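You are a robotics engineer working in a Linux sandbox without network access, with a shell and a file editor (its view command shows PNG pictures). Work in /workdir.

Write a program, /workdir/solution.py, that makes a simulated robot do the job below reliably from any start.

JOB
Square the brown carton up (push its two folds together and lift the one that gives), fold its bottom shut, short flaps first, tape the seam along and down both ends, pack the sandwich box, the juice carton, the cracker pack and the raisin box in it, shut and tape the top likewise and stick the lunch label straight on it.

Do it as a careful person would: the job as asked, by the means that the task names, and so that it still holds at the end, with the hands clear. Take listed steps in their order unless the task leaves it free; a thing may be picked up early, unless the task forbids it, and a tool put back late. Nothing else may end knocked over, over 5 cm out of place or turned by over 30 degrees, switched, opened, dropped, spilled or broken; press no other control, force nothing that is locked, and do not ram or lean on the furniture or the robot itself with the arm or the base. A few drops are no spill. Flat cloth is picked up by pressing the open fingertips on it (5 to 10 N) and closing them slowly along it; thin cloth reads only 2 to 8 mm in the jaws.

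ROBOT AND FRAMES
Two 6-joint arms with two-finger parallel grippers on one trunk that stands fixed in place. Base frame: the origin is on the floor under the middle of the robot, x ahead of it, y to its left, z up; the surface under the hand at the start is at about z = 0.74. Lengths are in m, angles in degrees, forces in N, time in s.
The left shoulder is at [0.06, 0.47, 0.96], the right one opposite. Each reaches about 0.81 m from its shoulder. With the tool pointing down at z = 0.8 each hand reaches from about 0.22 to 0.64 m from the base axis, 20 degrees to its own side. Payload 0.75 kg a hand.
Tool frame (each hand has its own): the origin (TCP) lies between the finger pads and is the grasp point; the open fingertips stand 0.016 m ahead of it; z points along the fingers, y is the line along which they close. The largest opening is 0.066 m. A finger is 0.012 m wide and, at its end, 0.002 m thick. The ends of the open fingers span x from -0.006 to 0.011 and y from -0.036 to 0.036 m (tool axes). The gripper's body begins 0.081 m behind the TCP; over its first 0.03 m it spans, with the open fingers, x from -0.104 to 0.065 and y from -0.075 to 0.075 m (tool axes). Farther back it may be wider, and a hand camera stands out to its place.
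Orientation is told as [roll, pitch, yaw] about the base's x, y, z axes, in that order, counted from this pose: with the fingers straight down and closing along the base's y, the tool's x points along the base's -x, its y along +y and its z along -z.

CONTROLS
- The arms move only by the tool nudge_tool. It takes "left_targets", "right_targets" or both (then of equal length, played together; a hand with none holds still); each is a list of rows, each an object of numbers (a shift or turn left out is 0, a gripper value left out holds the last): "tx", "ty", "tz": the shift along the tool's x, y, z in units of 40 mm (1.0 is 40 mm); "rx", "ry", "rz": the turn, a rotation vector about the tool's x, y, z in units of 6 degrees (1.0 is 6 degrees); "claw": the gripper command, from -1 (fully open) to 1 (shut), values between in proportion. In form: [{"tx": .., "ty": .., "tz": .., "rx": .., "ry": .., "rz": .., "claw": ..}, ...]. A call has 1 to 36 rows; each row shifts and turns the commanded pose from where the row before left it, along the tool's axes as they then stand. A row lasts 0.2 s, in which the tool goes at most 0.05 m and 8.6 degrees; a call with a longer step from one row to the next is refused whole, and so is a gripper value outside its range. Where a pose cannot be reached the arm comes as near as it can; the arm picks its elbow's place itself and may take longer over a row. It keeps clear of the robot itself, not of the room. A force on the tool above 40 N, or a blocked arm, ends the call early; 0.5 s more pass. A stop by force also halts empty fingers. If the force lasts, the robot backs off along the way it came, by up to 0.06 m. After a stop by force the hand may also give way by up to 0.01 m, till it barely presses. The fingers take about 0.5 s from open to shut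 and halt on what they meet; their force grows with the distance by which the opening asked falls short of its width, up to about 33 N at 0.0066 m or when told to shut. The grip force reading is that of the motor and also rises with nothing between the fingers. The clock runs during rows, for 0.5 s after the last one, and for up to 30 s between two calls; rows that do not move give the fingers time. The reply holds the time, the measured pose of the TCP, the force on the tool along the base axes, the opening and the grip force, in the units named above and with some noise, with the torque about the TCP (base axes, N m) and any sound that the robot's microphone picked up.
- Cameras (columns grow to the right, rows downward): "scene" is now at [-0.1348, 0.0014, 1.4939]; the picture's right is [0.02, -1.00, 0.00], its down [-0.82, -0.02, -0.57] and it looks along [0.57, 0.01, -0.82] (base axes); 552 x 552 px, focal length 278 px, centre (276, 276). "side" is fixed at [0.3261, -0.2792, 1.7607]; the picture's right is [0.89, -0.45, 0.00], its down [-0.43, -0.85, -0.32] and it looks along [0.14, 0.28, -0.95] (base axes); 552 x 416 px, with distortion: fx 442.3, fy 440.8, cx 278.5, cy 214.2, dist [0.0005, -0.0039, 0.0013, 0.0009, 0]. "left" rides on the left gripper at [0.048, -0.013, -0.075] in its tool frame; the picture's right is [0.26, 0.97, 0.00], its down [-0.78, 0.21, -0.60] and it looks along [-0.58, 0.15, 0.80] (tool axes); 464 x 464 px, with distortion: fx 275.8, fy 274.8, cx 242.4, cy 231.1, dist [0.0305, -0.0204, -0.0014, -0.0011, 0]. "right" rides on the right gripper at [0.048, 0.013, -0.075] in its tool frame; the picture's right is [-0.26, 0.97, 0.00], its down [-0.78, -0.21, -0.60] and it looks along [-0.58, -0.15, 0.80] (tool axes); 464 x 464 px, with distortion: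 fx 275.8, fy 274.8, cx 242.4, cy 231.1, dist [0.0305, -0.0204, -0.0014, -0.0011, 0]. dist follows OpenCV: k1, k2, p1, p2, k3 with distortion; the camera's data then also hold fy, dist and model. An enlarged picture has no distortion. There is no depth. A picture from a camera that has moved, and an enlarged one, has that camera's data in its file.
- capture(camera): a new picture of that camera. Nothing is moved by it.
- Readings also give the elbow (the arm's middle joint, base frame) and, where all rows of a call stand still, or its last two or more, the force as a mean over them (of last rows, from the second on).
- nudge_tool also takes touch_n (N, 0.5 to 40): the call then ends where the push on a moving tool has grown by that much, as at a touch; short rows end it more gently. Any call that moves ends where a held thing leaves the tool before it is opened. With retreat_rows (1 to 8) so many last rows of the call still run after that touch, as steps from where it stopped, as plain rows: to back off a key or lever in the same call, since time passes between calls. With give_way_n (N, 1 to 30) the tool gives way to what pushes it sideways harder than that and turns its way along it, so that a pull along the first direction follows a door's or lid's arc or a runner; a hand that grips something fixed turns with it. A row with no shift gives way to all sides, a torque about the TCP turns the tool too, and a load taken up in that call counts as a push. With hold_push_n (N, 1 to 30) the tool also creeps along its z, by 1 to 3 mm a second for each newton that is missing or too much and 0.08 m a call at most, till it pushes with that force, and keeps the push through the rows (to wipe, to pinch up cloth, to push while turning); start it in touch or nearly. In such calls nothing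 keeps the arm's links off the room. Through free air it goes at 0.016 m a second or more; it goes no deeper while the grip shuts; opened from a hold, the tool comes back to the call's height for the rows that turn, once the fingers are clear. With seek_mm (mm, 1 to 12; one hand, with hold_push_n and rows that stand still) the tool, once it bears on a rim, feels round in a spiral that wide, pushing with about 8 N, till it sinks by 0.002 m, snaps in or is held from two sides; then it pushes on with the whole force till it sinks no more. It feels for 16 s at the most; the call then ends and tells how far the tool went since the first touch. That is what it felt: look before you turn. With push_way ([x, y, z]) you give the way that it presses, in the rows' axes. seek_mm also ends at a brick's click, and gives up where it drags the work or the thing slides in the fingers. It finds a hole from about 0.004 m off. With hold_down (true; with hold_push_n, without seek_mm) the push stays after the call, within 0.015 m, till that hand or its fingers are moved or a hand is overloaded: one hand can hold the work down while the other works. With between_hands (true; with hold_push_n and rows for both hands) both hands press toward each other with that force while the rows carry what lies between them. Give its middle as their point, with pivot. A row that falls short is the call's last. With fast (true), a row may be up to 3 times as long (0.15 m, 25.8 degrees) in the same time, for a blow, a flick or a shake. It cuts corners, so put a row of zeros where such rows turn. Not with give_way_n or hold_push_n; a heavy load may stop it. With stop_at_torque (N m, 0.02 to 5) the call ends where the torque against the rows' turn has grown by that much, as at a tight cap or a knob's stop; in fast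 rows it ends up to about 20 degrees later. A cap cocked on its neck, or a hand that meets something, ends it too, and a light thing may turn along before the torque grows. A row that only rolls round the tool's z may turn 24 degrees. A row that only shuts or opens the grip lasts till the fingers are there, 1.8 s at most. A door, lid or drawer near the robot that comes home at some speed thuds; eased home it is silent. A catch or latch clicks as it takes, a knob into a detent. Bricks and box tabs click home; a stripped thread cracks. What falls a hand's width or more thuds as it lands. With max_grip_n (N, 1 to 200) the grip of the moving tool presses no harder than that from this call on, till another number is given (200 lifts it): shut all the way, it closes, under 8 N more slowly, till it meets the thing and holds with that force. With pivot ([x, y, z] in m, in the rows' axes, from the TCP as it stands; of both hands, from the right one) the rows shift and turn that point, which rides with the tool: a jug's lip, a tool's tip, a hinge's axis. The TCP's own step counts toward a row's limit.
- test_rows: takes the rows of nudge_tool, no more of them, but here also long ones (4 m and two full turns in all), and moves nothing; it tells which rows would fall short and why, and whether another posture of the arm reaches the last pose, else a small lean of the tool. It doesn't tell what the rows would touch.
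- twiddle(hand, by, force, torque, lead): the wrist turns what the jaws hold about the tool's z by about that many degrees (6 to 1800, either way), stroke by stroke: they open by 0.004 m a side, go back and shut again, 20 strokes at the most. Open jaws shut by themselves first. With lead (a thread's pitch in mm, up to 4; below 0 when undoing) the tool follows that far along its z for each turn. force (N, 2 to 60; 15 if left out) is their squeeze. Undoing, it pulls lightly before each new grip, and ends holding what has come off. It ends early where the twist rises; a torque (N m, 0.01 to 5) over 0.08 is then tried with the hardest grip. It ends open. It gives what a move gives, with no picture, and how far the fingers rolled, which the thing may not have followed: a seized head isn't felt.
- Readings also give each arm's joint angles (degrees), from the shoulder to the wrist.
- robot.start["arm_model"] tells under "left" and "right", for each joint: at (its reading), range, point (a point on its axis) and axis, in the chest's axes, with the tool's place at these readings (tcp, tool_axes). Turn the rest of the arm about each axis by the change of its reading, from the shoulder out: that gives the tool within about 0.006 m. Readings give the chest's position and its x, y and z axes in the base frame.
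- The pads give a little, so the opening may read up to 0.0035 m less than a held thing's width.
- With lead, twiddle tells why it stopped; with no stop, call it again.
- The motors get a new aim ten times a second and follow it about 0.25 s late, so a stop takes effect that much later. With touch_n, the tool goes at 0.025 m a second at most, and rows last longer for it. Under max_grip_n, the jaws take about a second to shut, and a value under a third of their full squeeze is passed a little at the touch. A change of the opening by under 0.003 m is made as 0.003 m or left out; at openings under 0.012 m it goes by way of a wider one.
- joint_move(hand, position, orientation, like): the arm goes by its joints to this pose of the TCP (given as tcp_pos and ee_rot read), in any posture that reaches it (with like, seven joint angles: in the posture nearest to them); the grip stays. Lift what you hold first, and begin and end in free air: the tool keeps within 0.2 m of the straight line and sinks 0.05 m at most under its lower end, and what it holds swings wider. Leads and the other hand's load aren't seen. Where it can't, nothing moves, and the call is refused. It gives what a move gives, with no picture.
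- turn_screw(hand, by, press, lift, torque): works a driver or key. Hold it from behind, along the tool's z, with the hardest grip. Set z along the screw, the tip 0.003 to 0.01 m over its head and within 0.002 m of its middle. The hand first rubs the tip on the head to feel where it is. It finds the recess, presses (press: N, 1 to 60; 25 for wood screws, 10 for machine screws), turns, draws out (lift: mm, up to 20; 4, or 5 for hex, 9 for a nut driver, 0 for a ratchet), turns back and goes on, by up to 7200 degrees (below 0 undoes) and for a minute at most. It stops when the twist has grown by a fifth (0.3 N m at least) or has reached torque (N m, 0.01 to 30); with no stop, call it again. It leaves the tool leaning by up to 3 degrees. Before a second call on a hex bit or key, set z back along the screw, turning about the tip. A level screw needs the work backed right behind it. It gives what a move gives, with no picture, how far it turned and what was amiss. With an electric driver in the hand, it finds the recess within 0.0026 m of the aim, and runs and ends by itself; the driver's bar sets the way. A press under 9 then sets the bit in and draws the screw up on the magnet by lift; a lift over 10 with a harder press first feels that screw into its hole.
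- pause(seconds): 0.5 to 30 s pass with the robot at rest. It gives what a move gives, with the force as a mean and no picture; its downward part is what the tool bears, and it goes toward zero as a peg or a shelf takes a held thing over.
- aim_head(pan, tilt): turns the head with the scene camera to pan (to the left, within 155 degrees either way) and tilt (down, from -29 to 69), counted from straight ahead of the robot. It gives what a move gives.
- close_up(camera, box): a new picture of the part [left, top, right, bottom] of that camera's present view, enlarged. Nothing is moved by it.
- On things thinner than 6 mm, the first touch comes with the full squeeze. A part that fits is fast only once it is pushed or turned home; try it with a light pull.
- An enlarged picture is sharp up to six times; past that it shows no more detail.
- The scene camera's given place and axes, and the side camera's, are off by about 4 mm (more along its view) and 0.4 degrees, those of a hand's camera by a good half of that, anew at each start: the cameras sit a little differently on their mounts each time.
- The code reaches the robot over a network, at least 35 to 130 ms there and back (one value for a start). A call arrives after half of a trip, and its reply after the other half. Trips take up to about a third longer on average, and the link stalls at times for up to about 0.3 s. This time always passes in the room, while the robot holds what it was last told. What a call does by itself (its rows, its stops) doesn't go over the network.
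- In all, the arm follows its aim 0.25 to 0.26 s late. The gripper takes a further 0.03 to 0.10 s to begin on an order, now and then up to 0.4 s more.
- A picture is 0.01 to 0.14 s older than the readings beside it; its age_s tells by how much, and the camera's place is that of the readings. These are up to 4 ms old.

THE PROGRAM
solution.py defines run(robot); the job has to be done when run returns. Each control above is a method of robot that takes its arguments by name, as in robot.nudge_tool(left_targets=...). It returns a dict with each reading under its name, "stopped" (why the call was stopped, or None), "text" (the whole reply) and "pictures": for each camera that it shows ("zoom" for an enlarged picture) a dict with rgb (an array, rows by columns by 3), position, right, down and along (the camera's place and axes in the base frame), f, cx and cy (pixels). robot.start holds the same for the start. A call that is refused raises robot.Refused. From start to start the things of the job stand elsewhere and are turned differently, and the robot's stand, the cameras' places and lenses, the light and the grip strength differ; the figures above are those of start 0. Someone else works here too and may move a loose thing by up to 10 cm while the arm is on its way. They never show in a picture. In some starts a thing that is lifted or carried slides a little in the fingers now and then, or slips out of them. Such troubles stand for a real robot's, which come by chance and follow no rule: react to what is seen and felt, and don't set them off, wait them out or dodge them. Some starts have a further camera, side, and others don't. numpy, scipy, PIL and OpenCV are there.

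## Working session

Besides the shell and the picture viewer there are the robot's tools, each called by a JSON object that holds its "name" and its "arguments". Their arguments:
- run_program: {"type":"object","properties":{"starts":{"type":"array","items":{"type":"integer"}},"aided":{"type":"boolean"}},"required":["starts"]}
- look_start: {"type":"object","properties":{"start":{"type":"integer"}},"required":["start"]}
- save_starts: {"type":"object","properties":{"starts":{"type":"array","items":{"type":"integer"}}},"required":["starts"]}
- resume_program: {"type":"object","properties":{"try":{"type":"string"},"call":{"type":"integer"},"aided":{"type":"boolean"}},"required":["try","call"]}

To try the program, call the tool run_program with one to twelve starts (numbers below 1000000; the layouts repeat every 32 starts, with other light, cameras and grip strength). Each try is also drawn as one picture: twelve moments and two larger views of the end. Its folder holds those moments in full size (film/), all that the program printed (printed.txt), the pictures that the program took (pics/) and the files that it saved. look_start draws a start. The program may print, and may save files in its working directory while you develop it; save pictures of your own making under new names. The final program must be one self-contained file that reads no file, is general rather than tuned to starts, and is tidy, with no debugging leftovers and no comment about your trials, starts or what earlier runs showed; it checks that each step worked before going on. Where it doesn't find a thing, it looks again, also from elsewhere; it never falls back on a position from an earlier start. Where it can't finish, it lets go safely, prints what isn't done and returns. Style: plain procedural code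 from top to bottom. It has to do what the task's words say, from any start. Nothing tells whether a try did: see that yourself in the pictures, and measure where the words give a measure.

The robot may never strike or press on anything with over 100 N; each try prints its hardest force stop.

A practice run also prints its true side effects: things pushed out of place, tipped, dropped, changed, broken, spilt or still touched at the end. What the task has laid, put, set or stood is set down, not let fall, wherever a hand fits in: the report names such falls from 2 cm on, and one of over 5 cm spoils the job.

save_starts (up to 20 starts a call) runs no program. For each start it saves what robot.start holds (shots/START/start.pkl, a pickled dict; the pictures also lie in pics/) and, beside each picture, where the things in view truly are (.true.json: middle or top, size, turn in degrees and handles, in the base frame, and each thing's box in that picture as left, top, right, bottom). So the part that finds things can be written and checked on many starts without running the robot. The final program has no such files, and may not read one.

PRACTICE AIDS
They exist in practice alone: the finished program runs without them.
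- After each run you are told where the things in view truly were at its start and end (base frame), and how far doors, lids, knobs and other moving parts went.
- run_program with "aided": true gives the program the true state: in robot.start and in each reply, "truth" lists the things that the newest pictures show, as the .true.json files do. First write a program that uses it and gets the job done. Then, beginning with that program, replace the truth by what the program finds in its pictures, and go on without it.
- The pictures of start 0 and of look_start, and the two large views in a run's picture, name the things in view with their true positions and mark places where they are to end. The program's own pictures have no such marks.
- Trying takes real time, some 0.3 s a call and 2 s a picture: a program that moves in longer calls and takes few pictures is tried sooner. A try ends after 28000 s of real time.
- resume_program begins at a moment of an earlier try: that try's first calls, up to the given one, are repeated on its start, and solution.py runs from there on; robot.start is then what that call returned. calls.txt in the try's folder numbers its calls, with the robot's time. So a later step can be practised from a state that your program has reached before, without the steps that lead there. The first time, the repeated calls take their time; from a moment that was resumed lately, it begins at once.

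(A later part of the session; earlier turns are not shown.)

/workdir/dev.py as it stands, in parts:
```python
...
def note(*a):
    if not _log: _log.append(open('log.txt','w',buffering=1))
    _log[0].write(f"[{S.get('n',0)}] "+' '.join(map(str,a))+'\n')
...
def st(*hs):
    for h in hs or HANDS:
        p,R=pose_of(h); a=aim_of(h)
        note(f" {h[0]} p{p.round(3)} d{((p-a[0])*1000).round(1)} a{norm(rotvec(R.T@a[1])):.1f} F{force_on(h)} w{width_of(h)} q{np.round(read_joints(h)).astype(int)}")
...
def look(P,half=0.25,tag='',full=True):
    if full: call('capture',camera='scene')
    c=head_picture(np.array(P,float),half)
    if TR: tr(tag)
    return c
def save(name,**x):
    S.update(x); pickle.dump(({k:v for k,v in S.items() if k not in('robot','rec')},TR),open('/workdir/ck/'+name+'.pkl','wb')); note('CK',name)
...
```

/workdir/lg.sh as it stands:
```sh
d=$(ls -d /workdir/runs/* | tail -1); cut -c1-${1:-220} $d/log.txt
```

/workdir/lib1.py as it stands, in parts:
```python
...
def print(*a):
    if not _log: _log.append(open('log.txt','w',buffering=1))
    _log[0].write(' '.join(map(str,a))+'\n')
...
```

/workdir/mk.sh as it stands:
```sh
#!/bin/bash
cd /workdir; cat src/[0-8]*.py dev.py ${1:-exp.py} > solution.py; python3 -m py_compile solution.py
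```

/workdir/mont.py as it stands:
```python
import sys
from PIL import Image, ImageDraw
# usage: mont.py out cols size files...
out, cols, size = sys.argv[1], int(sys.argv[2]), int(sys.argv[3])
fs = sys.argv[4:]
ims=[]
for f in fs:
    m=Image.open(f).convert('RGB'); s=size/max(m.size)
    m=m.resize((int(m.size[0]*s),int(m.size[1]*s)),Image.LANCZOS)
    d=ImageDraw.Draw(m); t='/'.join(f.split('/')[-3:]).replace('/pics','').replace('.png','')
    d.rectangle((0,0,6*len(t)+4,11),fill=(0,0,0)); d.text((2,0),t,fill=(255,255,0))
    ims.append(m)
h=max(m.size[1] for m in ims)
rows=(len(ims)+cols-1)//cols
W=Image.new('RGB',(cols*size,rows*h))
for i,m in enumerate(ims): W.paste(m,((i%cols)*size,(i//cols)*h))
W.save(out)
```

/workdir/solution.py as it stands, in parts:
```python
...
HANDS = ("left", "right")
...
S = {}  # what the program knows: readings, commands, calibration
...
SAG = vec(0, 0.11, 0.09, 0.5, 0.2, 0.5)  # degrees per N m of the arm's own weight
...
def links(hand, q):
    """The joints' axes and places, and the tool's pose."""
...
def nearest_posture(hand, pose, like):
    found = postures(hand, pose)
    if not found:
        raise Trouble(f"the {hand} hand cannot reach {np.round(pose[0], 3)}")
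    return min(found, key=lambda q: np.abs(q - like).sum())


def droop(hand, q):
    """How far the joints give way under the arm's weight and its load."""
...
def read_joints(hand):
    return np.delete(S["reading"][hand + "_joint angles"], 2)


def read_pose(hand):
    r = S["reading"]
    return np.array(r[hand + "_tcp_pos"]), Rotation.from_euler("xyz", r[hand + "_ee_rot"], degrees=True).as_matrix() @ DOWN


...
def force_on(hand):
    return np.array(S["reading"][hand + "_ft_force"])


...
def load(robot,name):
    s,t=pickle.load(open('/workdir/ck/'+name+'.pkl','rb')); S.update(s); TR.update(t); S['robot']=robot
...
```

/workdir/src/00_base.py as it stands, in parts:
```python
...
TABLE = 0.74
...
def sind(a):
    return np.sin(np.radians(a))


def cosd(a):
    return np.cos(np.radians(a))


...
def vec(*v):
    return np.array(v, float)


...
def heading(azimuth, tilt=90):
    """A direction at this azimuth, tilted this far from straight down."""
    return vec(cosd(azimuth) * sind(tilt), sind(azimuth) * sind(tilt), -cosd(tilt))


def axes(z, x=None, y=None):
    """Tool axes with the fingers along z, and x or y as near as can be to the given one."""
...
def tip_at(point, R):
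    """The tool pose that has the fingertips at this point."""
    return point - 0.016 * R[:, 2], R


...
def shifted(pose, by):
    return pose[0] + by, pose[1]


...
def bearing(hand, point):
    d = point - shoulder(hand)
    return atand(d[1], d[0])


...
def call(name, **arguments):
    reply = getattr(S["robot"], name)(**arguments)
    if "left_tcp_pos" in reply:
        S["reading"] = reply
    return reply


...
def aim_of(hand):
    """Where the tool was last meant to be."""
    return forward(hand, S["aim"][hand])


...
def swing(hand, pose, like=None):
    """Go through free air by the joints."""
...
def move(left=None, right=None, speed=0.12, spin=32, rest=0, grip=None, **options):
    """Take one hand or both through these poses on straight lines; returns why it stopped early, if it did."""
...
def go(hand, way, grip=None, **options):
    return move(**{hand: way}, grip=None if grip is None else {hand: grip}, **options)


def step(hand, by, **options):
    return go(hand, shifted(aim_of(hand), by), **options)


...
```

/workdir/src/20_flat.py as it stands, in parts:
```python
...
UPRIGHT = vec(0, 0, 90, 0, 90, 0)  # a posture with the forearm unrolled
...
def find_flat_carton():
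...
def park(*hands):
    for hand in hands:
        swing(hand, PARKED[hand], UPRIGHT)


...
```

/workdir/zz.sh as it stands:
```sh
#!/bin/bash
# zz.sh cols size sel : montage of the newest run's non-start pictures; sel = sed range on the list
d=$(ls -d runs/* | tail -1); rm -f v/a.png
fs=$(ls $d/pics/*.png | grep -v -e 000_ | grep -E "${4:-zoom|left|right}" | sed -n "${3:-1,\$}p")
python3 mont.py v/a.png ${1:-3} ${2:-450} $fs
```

View /workdir/v/a.png

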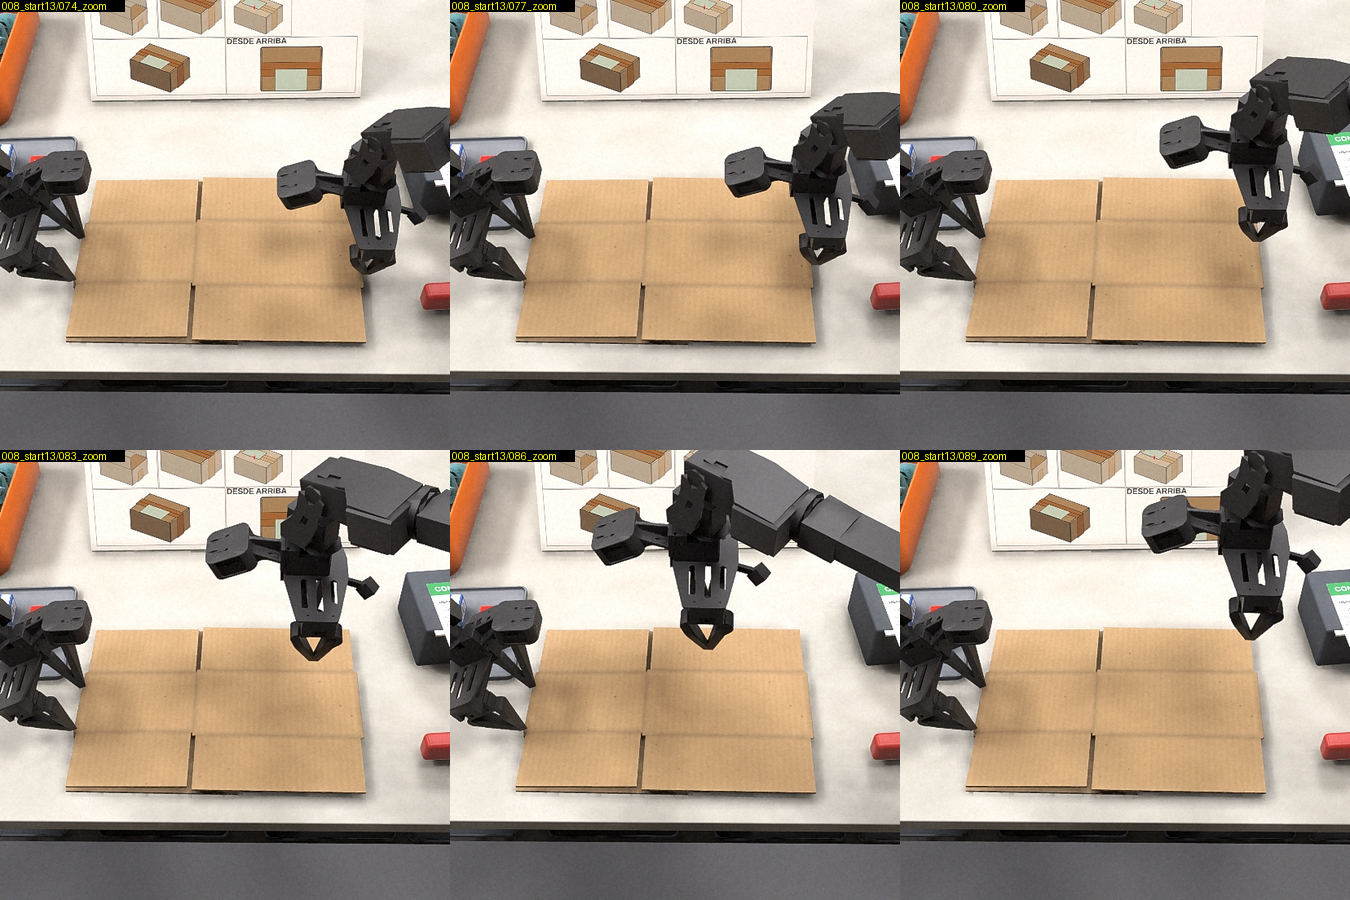

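```bash
cd /workdir; cat > give.py <<'E'
exec(open('/workdir/solution.py').read())
rec=pickle.load(open('runs/008_start13/rec.pkl','rb'))
S['load']={h:(0,np.zeros(3)) for h in HANDS}
rows=[]
# sent is recorded before the call's update -> take it from the next record
for (n,_,r),(_,sent,_) in zip(rec,rec[1:]):
    S['reading']=r
    for h in HANDS:
        q=read_joints(h)
        if n<4: continue
        q=nearest_posture(h,read_pose(h),q); qs=nearest_posture(h,sent[h],q)
        axis,at,(p,R)=links(h,q); F=force_on(h); M=np.array(r[h+'_moment'])
        tau=(np.cross(p-at,F)*axis).sum(1)+axis@M
        rows.append((n,h,q-qs,tau,droop(h,q)/np.maximum(SAG,1e-9)))
co=[]
for j in range(6):
    A=np.array([[r[3][j],r[4][j]] for r in rows if r[0]<59]); b=np.array([r[2][j] for r in rows if r[0]<59])
    c=np.linalg.lstsq(A,b,rcond=1e-6)[0]; print(j,c,np.std(b-A@c),np.std(b)); co.append(c)
co=np.array(co)
for r in rows:
    if r[0] in(58,59,60,61,67,73): print(r[0],r[1],(r[2]-co[:,0]*r[3]-co[:,1]*r[4]).round(2))
E
python3 give.py
```

```text
0 [0.1671 0.    ] 0.25263908871376495 0.2700324545653291
1 [0.1961 0.0752] 0.4560806511918866 0.5729134447894288
2 [0.1775 0.09  ] 0.1715166995448983 0.43259720448415956
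3 [0.3807 0.7421] 0.20934732606299544 0.2905963974368057
4 [0.0872 0.2381] 0.24160735866467592 0.2758983692737026
5 [ 1.3657 -0.0235] 0.3330724380496769 0.3421445984087735
58 left [ 0.01 -0.46  0.09 -0.55  0.22  0.71]
58 right [ 0.1  -0.47  0.02 -0.2   0.52  0.48]
59 left [-0.02 -0.92  0.78 -1.25  0.69  1.14]
59 right [ 0.1  -0.82 -0.04 -0.12  0.16  0.59]
60 left [-0.09 -0.66  0.57 -1.33  0.73  1.34]
60 right [ 0.11 -0.64 -0.09 -0.1   0.37  0.46]
61 left [-0.37 -1.24  0.72 -0.71  0.65  1.01]
61 right [-0.16 -1.41 -0.19 -0.2   0.11  0.24]
67 left [-0.32 -1.17  0.74 -0.9   0.7   1.02]
67 right [ 0.05 -0.1  -0.18 -0.3   0.31  0.37]
73 left [-0.35 -1.03  0.67 -0.78  0.74  0.88]
73 right [ 0.09 -1.51 -1.15 -0.24 -0.08  0.23]
```

```bash
cd /workdir; cat >> give.py <<'E'
print()
for r in rows:
    if r[1]=='right' and (r[0]>40 or 24<r[0]<34): print(r[0],r[2].round(2),r[3].round(2),r[4][1:3].round(1))
E
python3 give.py | tail -24
```

```text
32 [-0.19  1.35 -0.17 -0.15  0.35  0.28] [ 0.43  1.62 -1.17 -0.37  0.58 -0.09] [5.3 3.9]
33 [-0.2   1.34 -0.13 -0.2   0.33  0.33] [ 0.77  1.79 -0.74 -0.35  0.81 -0.07] [5.3 3.9]
41 [ 0.31  0.21  0.83 -0.66  0.47  0.77] [-0.04  0.75  2.89  0.13  1.62 -0.04] [6.6 5. ]
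42 [ 0.29  0.22  0.79 -0.59  0.4   0.7 ] [-0.05  0.25  2.07  0.04  1.28 -0.06] [6.6 5. ]
44 [ 0.11  0.69 -0.02 -0.08 -0.18 -0.28] [ 0.14 -0.02 -2.06  0.09 -1.29 -0.01] [1.4 4.9]
47 [-0.04  0.52  0.1  -0.05 -0.03 -0.33] [ 0.1  -0.01 -1.48  0.06 -1.03 -0.  ] [1.4 4.9]
48 [-0.07  0.37  0.91  0.1   0.32 -0.25] [-0.05  0.47  3.15 -0.03  2.28 -0.01] [11.   4.9]
49 [-0.02  0.58 -0.21  0.17  0.12 -0.32] [ 0.2  -2.19 -1.61  0.11 -0.38  0.02] [11.3  4.5]
50 [-0.19 -1.12  0.11  0.02  0.76  0.04] [-0.33 -9.14 -1.7  -0.29  1.89  0.08] [11.4  4.4]
51 [-1.76 -0.01 -0.47 -0.81 -0.46 -1.25] [-2.09 -6.73 -6.48 -0.85 -2.11 -0.28] [10.5  4.1]
52 [-0.06  1.8   1.23 -0.02 -0.39  0.08] [-0.12  2.73  1.65 -0.    0.14  0.03] [10.   4.6]
53 [-0.04  1.75  1.17 -0.13 -0.35  0.15] [-0.22  2.3   1.1  -0.06 -0.11  0.02] [10.   4.6]
54 [-0.08  0.35  0.04  0.05 -0.31  0.04] [ 0.07 -0.12 -2.24  0.08 -1.28 -0.01] [1.4 5. ]
56 [-0.15  0.37  0.12  0.12 -0.22 -0.02] [-0.06 -0.27 -1.65  0.01 -0.87 -0.  ] [1.4 5. ]
57 [-0.12  0.22  0.92  0.04  0.22  0.29] [0.43 0.74 3.18 0.19 2.12 0.04] [9.3 4.7]
58 [ 0.12 -0.1   0.04 -0.23  0.51  0.51] [ 0.11 -1.92 -1.83  0.1  -0.46  0.02] [9.9 3.9]
59 [ 0.12 -0.1   0.12 -0.21  0.14  0.51] [ 0.12 -0.1  -1.07 -0.06 -0.54 -0.06] [9.9 3.9]
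60 [ 0.15  0.08  0.1  -0.14  0.35  0.43] [ 0.25 -0.17 -0.8   0.05 -0.61 -0.02] [10.1  3.7]
61 [-0.23 -0.61  0.68 -0.3   0.3   0.26] [-0.41  0.11  2.89 -0.1   1.8   0.01] [10.4  3.9]
64 [ 0.01  1.01  0.59 -0.43  0.34  0.59] [-0.39  2.72  1.67 -0.22  0.09 -0.04] [10.3  4.1]
67 [-0.02  1.2   0.43 -0.45  0.32  0.31] [-0.44  2.63  1.19 -0.19 -0.3  -0.04] [10.4  4.5]
70 [ 0.11 -0.41  0.29 -0.23  0.59  0.78] [-0.01  1.51  3.74 -0.    2.38  0.01] [11.2  4.9]
73 [ 0.03 -0.04  0.14 -0.34  0.28  0.25] [-0.36  2.74  4.74 -0.08  3.73  0.01] [12.4  5.1]
76 [ 0.41  1.56 -1.12 -0.44  1.    0.86] [-0.05  0.   -3.85 -0.06 -3.01  0.03] [10.4  5. ]
```

```bash
cd /workdir
cat > exp.py <<'E'
def main(robot):
    load(robot,'cal13'); flat=S['flat']
    M=vec(flat[0],flat[1],TABLE); u=heading(flat[2])
    def poses(M,yaw,z):
        u=heading(yaw); out=[]
        for h,d in (('left',-0.12),('right',0.12)):
            P=M+d*u+z*Z; out.append(tip_at(P,axes(heading(bearing(h,P),12),y=-u)))
        return out
    for h,p in zip(HANDS,poses(M,flat[2],0.1)): swing(h,p,UPRIGHT)
    move(*poses(M,flat[2],0.03))
    move(*poses(M,flat[2],0.008),speed=0.04); st()
    goal=vec(0.40,0.0,TABLE)
    move(*poses(goal,-90,0.008),speed=0.05); st()
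    move(*poses(goal,-90,0.1))
    park(*HANDS)
    flat,_=find_flat_carton(); note(flat)
    M=vec(flat[0],flat[1],TABLE); u=heading(flat[2])
    A=M-0.18*u; B=M+0.03*u; F=M+0.18*u
    RL=axes(heading(flat[2],30),x=-u); RR=axes(heading(flat[2]+180,15),x=u)
    swing('left',tip_at(A-0.02*u+0.12*Z,RL)); swing('right',tip_at(F+0.02*u+0.15*Z,RR))
    move(tip_at(A-0.02*u+0.004*Z,RL),tip_at(F+0.02*u+0.002*Z,RR)); st()
    move(shifted(aim_of('left'),0.02*u),shifted(aim_of('right'),-0.024*u),speed=0.03); st()
    save('b',flat=flat)
    look(M+0.05*Z,0.28)
    p0=aim_of('right')[0]
    def arc(a): return (p0+0.15*((cosd(a)-1)*u+sind(a)*Z),RR)
    for a0,a1 in ((0,10),(10,30),(30,60),(60,88)):
        go('right',[arc(a) for a in np.linspace(a0,a1,6)[1:]],speed=0.05); st()
        look(M+0.05*Z,0.28,a1)
    save('a')
    step('right',0.1*u+0.02*Z,speed=0.05)
    look(M+0.05*Z,0.28,'free')
    call('pause',seconds=5)
    look(M+0.05*Z,0.28,'free')
E
./mk.sh
```

```text
(no output)
```

{"name": "resume_program", "arguments": {"try": "008_start13", "call": 46, "aided": true}}

```text
start 13: the program ran to its end; ended at 90 s after 33 calls; force stops 0; side effects: lunch carton left is still touched; picture: runs/009_start13/film.png
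truly, at the start (base frame, m): brown carton middle [0.434, 0.088, 0.742], turned -79.0 degrees; sandwich box middle [0.519, 0.501, 0.764], turned 3.0 degrees; brown carton inside top [0.391, 0.079, 0.818], turned -79.0 degrees; juice carton middle [0.524, 0.423, 0.763], turned 3.0 degrees; cracker pack middle [0.527, 0.35, 0.758], turned 3.0 degrees; raisin box middle [0.531, 0.28, 0.755], turned 3.0 degrees; lunch label middle [0.506, -0.289, 0.815], turned -84.0 degrees; brown carton back bottom flap middle [0.375, -0.076, 0.751], turned to 0.0 degrees (shut 90.0, open 0.0); brown carton back wall middle [0.462, -0.06, 0.751], turned to 178.0 degrees (shut 90.0, open 0.0); brown carton front bottom flap middle [0.347, 0.071, 0.742], turned to 0.0 degrees (shut 90.0, open 0.0); brown carton left bottom flap middle [0.345, 0.102, 0.748], turned to 0.0 degrees (shut 90.0, open 0.0); brown carton left wall middle [0.429, 0.117, 0.748], turned to 2.0 degrees (shut 90.0, open 0.0); brown carton back top flap middle [0.549, -0.043, 0.751], turned to 0.0 degrees (shut 90.0, open 0.0); brown carton front top flap middle [0.522, 0.104, 0.742], turned to 0.0 degrees (shut 90.0, open 0.0); brown carton left top flap middle [0.512, 0.133, 0.748], turned to 0.0 degrees (shut 90.0, open 0.0); lunch tray middle [0.525, 0.393, 0.745], turned 3.0 degrees
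truly, at the end (base frame, m): brown carton middle [0.407, 0.079, 0.742], turned -89.0 degrees; sandwich box middle [0.519, 0.501, 0.764], turned 3.0 degrees; brown carton inside top [0.362, 0.078, 0.818], turned -89.0 degrees; juice carton middle [0.524, 0.423, 0.763], turned 3.0 degrees; cracker pack middle [0.527, 0.35, 0.758], turned 3.0 degrees; raisin box middle [0.531, 0.28, 0.755], turned 3.0 degrees; lunch label middle [0.506, -0.289, 0.815], turned -84.0 degrees; brown carton left wall middle [0.406, 0.109, 0.748], turned to 2.0 degrees (shut 90.0, open 0.0); brown carton left top flap middle [0.491, 0.11, 0.748], turned to 0.0 degrees (shut 90.0, open 0.0); brown carton left bottom flap middle [0.321, 0.108, 0.748], turned to 0.0 degrees (shut 90.0, open 0.0); brown carton front top flap middle [0.495, 0.08, 0.742], turned to 0.1 degrees (shut 90.0, open 0.0); brown carton front bottom flap middle [0.318, 0.077, 0.742], turned to 0.1 degrees (shut 90.0, open 0.0); brown carton back wall middle [0.409, -0.071, 0.751], turned to 178.0 degrees (shut 90.0, open 0.0); brown carton right top flap middle [0.494, -0.1, 0.744], turned to -0.0 degrees (shut 90.0, open 0.0); brown carton back bottom flap middle [0.32, -0.072, 0.751], turned to 0.0 degrees (shut 90.0, open 0.0); brown carton back top flap middle [0.498, -0.07, 0.751], turned to 0.0 degrees (shut 90.0, open 0.0)
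truly, parts that move: brown carton back bottom flap turns from 90 (shut) to 0 (open) degrees: 0 at the start, 0 to 0 on the way, 0 at the end; brown carton back wall turns from 90 (shut) to 0 (open) degrees: 178 at the start, 178 to 178 on the way, 178 at the end; brown carton front bottom flap turns from 90 (shut) to 0 (open) degrees: 0 at the start, 0 to 0.1 on the way, 0.1 at the end; brown carton left bottom flap turns from 90 (shut) to 0 (open) degrees: 0 at the start, 0 to 0 on the way, 0 at the end; brown carton left wall turns from 90 (shut) to 0 (open) degrees: 2 at the start, 2 to 2 on the way, 2 at the end; brown carton back top flap turns from 90 (shut) to 0 (open) degrees: 0 at the start, 0 to 0 on the way, 0 at the end; brown carton front top flap turns from 90 (shut) to 0 (open) degrees: 0 at the start, 0 to 0.1 on the way, 0.1 at the end; brown carton left top flap turns from 90 (shut) to 0 (open) degrees: 0 at the start, 0 to 0 on the way, 0 at the end
```

```bash
cd /workdir; ./lg.sh 200; ./zz.sh 3 400 2,7 zoom
```

```text
[50]  l p[0.426 0.129 0.771] d[ 1.2 -0.1  7.5] a0.5 F[-2.   2.1 14.6] w0.066 q[44 38 93 -4 38 54]
[50]  r p[ 0.469 -0.11   0.772] d[2.4 1.9 8.2] a0.8 F[-0.3 -1.  12.3] w0.066 q[42 44 80  2 42 33]
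[51]  l p[0.406 0.123 0.771] d[8.7 0.7 7.4] a1.3 F[ 9. -6.  2.] w0.066 q[46 36 97 -5 35 46]
[51]  r p[ 0.406 -0.121  0.774] d[ 8.6  0.9 10.1] a1.5 F[9.6 6.6 2.1] w0.0657 q[46 35 97  1 32 47]
[55] [  0.4078  -0.0001 -89.8326]
[58]  l p[0.406 0.209 0.76 ] d[-0.9  0.7  2. ] a0.3 F[-9.2  5.8 10.4] w0.0653 q[  26   33  113   51   34 -111]
[58]  r p[ 0.408 -0.204  0.76 ] d[-0.1  0.2  2.7] a0.2 F[1.8 0.9 3. ] w0.066 q[ 32  32 106  24  33 -74]
[59]  l p[0.415 0.199 0.76 ] d[ 8.1 11.1  1.9] a1.7 F[-8.1 10.  11. ] w0.0657 q[  27   34  111   51   34 -107]
[59]  r p[ 0.409 -0.182  0.759] d[ 0.7 -2.   1.5] a0.3 F[-7.5 -4.8  3.7] w0.066 q[ 34  34 103  22  34 -70]
[59] CK b
[61]  c[0.408, 0.085, 0.742] y-90.0 t0 bbf=0 btf=0 bw=178 fbf=0 ftf=0 lbf=0 ltf=0 lw=2
[62]  l p[0.415 0.197 0.76 ] d[7.7 8.9 1.7] a1.6 F[-4.8  6.7  8. ] w0.066 q[  27   34  111   50   33 -107]
[62]  r p[ 0.408 -0.179  0.781] d[-0.3 -1.1 -2.1] a0.5 F[ 0.3 -0.2 -6.1] w0.066 q[ 35  32 102  21  38 -68]
[64] 10 c[0.408, 0.085, 0.742] y-90.0 t0 bbf=0 btf=0 bw=178 fbf=0 ftf=0 lbf=0 ltf=0 lw=2
[65]  l p[0.415 0.196 0.76 ] d[7.8 7.8 1.7] a1.3 F[-4.   5.8  7.6] w0.066 q[  27   34  110   50   33 -107]
[65]  r p[ 0.408 -0.161  0.831] d[ 0.3 -1.2 -1.7] a0.4 F[-0.3 -0.4 -6.4] w0.066 q[ 37  27  98  18  45 -62]
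[67] 30 c[0.408, 0.085, 0.742] y-90.0 t0 bbf=0 btf=0 bw=178 fbf=0 ftf=0 lbf=0 ltf=0 lw=2 rbf=-0
[68]  l p[0.414 0.194 0.76 ] d[6.8 5.8 1.8] a1.0 F[-3.7  5.5  7. ] w0.066 q[  28   34  110   51   33 -107]
[68]  r p[ 0.408 -0.105  0.887] d[-0.4  0.3 -0.4] a0.3 F[-7.8 -7.9 -0.4] w0.066 q[ 42  28  85  15  56 -52]
[70] 60 c[0.407, 0.083, 0.742] y-90.0 t0 bbf=0 btf=0 bw=178 fbf=0 ftf=0 lbf=0 ltf=0 lw=2 rbf=-0
[71]  l p[0.411 0.189 0.759] d[3.7 1.2 1.6] a0.5 F[-3.   2.7  5.9] w0.066 q[  28   34  110   51   33 -107]
[71]  r p[ 0.408 -0.036  0.909] d[-0.3 -0.7  1.6] a0.2 F[ -9.3 -10.7  -0.5] w0.066 q[ 48  36  67  12  65 -43]
[73] 88 c[0.407, 0.08, 0.742] y-89.0 t0 bbf=0 btf=0 bw=178 fbf=0 ftf=0 lbf=0 ltf=0 lw=2
[73] CK a
[76] free c[0.407, 0.079, 0.742] y-89.0 t0 bbf=0 btf=0 bw=178 fbf=0 ftf=0 lbf=0 ltf=0 lw=2
[79] free c[0.407, 0.079, 0.742] y-89.0 t0 bbf=0 btf=0 bw=178 fbf=0 ftf=0 lbf=0 ltf=0 lw=2
```

View /workdir/v/a.png

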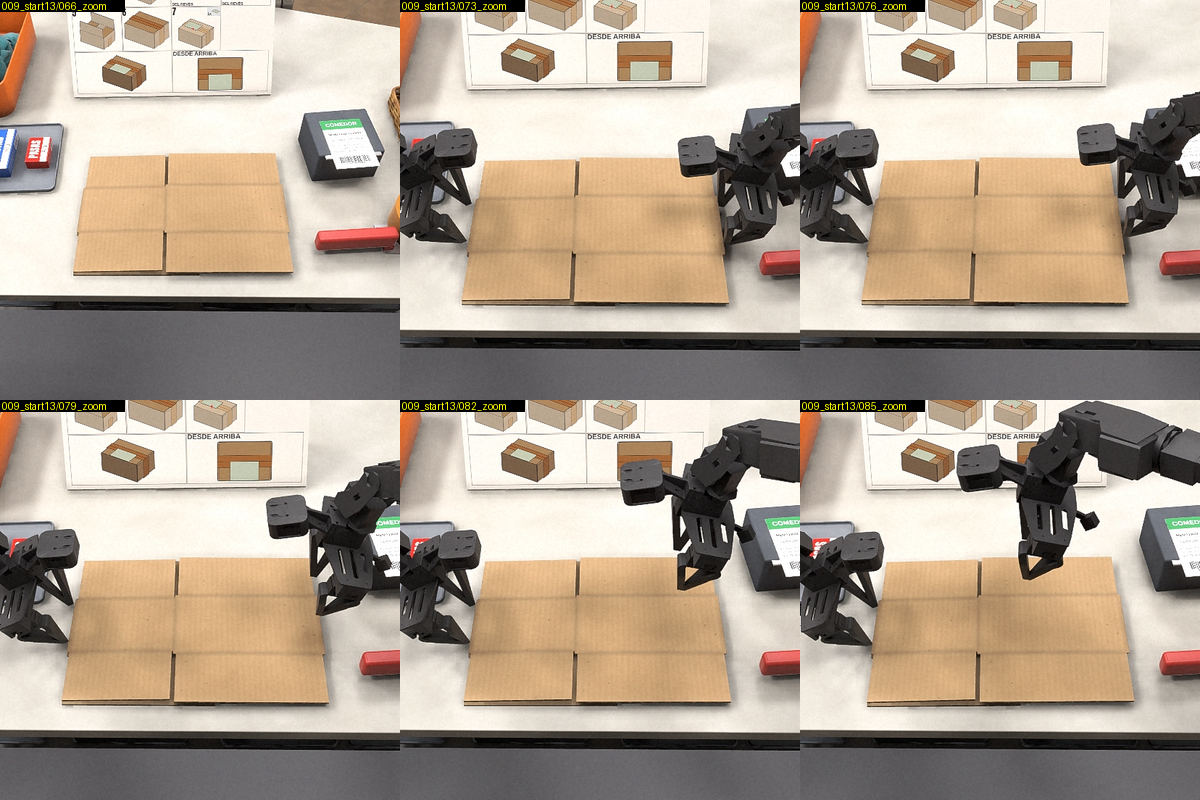

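```bash
cd /workdir; cat > exp.py <<'E'
def main(robot):
    load(robot,'b'); flat=S['flat']
    M=vec(flat[0],flat[1],TABLE); u=heading(flat[2])
    step('left',0.003*Z); st('left')
    move(shifted(aim_of('left'),0.008*u),shifted(aim_of('right'),-0.012*u),speed=0.03); st()
    look(M+0.05*Z,0.28)
    p0,RR=aim_of('right')
    def arc(a): return (p0+0.15*((cosd(a)-1)*u+sind(a)*Z),RR)
    for a0,a1 in ((0,10),(10,30),(30,60),(60,85)):
        go('right',[arc(a) for a in np.linspace(a0,a1,6)[1:]],speed=0.05); st()
        look(M+0.05*Z,0.28,a1)
    save('a')
    step('right',0.1*u+0.02*Z,speed=0.05)
    look(M+0.05*Z,0.28,'free')
    call('pause',seconds=5)
    look(M+0.05*Z,0.28,'free')
E
./mk.sh
```

```text
(no output)
```

{"name": "resume_program", "arguments": {"try": "009_start13", "call": 59, "aided": true}}

```text
start 13: the program ran to its end; ended at 91 s after 22 calls; force stops 0; side effects: none; picture: runs/010_start13/film.png
truly, at the start (base frame, m): brown carton middle [0.434, 0.088, 0.742], turned -79.0 degrees; sandwich box middle [0.519, 0.501, 0.764], turned 3.0 degrees; brown carton inside top [0.391, 0.079, 0.818], turned -79.0 degrees; juice carton middle [0.524, 0.423, 0.763], turned 3.0 degrees; cracker pack middle [0.527, 0.35, 0.758], turned 3.0 degrees; raisin box middle [0.531, 0.28, 0.755], turned 3.0 degrees; lunch label middle [0.506, -0.289, 0.815], turned -84.0 degrees; brown carton back bottom flap middle [0.375, -0.076, 0.751], turned to 0.0 degrees (shut 90.0, open 0.0); brown carton back wall middle [0.462, -0.06, 0.751], turned to 178.0 degrees (shut 90.0, open 0.0); brown carton front bottom flap middle [0.347, 0.071, 0.742], turned to 0.0 degrees (shut 90.0, open 0.0); brown carton left bottom flap middle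 [0.345, 0.102, 0.748], turned to 0.0 degrees (shut 90.0, open 0.0); brown carton left wall middle [0.429, 0.117, 0.748], turned to 2.0 degrees (shut 90.0, open 0.0); brown carton back top flap middle [0.549, -0.043, 0.751], turned to 0.0 degrees (shut 90.0, open 0.0); brown carton front top flap middle [0.522, 0.104, 0.742], turned to 0.0 degrees (shut 90.0, open 0.0); brown carton left top flap middle [0.512, 0.133, 0.748], turned to 0.0 degrees (shut 90.0, open 0.0); lunch tray middle [0.525, 0.393, 0.745], turned 3.0 degrees
truly, at the end (base frame, m): brown carton middle [0.436, 0.1, 0.742], turned -85.0 degrees; sandwich box middle [0.519, 0.501, 0.764], turned 3.0 degrees; brown carton inside top [0.392, 0.096, 0.819], turned -85.0 degrees; juice carton middle [0.524, 0.423, 0.763], turned 3.0 degrees; cracker pack middle [0.527, 0.35, 0.758], turned 3.0 degrees; raisin box middle [0.531, 0.28, 0.755], turned 3.0 degrees; lunch label middle [0.506, -0.289, 0.815], turned -84.0 degrees; brown carton left wall middle [0.434, 0.13, 0.748], turned to 2.0 degrees (shut 90.0, open 0.0); brown carton left top flap middle [0.518, 0.137, 0.748], turned to 0.2 degrees (shut 90.0, open 0.0); brown carton left bottom flap middle [0.349, 0.122, 0.748], turned to 0.2 degrees (shut 90.0, open 0.0); brown carton front top flap middle [0.525, 0.108, 0.742], turned to -0.0 degrees (shut 90.0, open 0.0); brown carton front bottom flap middle [0.348, 0.092, 0.742], turned to -0.0 degrees (shut 90.0, open 0.0); label feeder middle [0.532, -0.287, 0.777], turned -84.0 degrees; lunch tray middle [0.525, 0.393, 0.745], turned 3.0 degrees; brown carton right wall middle [0.452, -0.08, 0.744], turned to 2.0 degrees (shut 90.0, open 0.0); red tape gun middle [0.359, -0.366, 0.769], turned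 -86.0 degrees
truly, parts that move: brown carton back bottom flap turns from 90 (shut) to 0 (open) degrees: 0 at the start, 0 to 0 on the way, 0 at the end; brown carton back wall turns from 90 (shut) to 0 (open) degrees: 178 at the start, 178 to 178 on the way, 178 at the end; brown carton front bottom flap turns from 90 (shut) to 0 (open) degrees: 0 at the start, 0 to 0.1 on the way, -0 at the end; brown carton left bottom flap turns from 90 (shut) to 0 (open) degrees: 0 at the start, 0 to 0.2 on the way, 0.2 at the end; brown carton left wall turns from 90 (shut) to 0 (open) degrees: 2 at the start, 2 to 2 on the way, 2 at the end; brown carton back top flap turns from 90 (shut) to 0 (open) degrees: 0 at the start, 0 to 0 on the way, 0 at the end; brown carton front top flap turns from 90 (shut) to 0 (open) degrees: 0 at the start, 0 to 0.1 on the way, -0 at the end; brown carton left top flap turns from 90 (shut) to 0 (open) degrees: 0 at the start, 0 to 0.2 on the way, 0.2 at the end
```

```bash
cd /workdir; ./lg.sh 200; ./zz.sh 3 400 1,6 zoom; wc -l runs/009_start13/calls.txt
```

```text
[60]  l p[0.41  0.193 0.76 ] d[ 3.3  4.6 -0.9] a0.5 F[ 1.   1.7 -6.1] w0.066 q[  28   34  111   50   34 -107]
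[61]  l p[0.413 0.191 0.761] d[ 5.3 11.4  0.2] a0.5 F[-10.2  14.   10. ] w0.066 q[  28   34  110   49   34 -106]
[61]  r p[ 0.414 -0.182  0.757] d[  5.4 -14.2  -0.2] a0.9 F[-11.9 -14.6   8. ] w0.066 q[ 34  35 102  22  35 -70]
[63]  c[0.41, 0.084, 0.742] y-89.0 t0 bbf=0 btf=0 bw=178 fbf=0 ftf=0 lbf=0 ltf=0 lw=2 rbf=-0
[64]  l p[0.414 0.191 0.761] d[ 6.5 10.9  0.5] a0.7 F[-7.5 12.   9.9] w0.066 q[  28   34  110   49   34 -106]
[64]  r p[ 0.416 -0.182  0.778] d[  7.5 -16.3  -5.3] a0.9 F[ 0.  -7.  -7.6] w0.066 q[ 34  32 101  20  38 -68]
[66] 10 c[0.412, 0.083, 0.748] y-89.0 t3 bbf=0 btf=0 bw=178 fbf=0 ftf=0 lbf=0 ltf=0 lw=2 rbf=-0
[67]  l p[0.416 0.192 0.761] d[ 8.3 12.3  0.3] a1.1 F[-7.9 12.6  9.1] w0.066 q[  28   34  110   49   33 -106]
[67]  r p[ 0.422 -0.175  0.827] d[ 14.1 -27.   -5.4] a1.7 F[ -0.7 -13.3  -5.1] w0.066 q[ 35  28  97  16  46 -62]
[69] 30 c[0.415, 0.086, 0.762] y-88.0 t11 bbf=0 btf=0 bw=178 fbf=0 ftf=0 lbf=0 ltf=0 lw=2 rbf=-0
[70]  l p[0.426 0.206 0.761] d[18.8 25.6 -0. ] a3.3 F[-6.  18.4  9.4] w0.066 q[  26   34  110   49   33 -105]
[70]  r p[ 0.446 -0.145  0.886] d[ 38.4 -52.2  -0.9] a3.0 F[ -8.9 -29.5   7.2] w0.066 q[ 37  28  84  12  57 -55]
[72] 60 c[0.429, 0.104, 0.78] y-86.0 t21 bbf=0 btf=0 bw=178 fbf=0 ftf=0 lbf=0 ltf=0 lw=2 rbf=-0 rw=2
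[73] STOP stopped in row 5 (right hand): the arm was blocked (hand on something outside); the commanded pose is now the measured one
[73]  l p[0.43  0.21  0.761] d[22.8 30.1  0.6] a4.7 F[-0.8  1.8  3. ] w0.066 q[  25   34  110   49   33 -104]
[73]  r p[ 0.458 -0.139  0.893] d[-0.2  0.  -0.4] a0.1 F[6.8 5.3 1.1] w0.066 q[ 37  30  79  11  60 -54]
[75] 85 c[0.436, 0.109, 0.782] y-85.0 t22 bbf=0 btf=0 bw=178 fbf=0 ftf=0 lbf=0 ltf=0 lw=2 rbf=-0 rw=2
[75] CK a
[78] free c[0.436, 0.1, 0.742] y-85.0 t0 bw=178 fbf=-0 ftf=-0 lbf=0 ltf=0 lw=2 rbf=-0
[81] free c[0.436, 0.1, 0.742] y-85.0 t0 bw=178 fbf=-0 ftf=-0 lbf=0 ltf=0 lw=2
79 runs/009_start13/calls.txt
```

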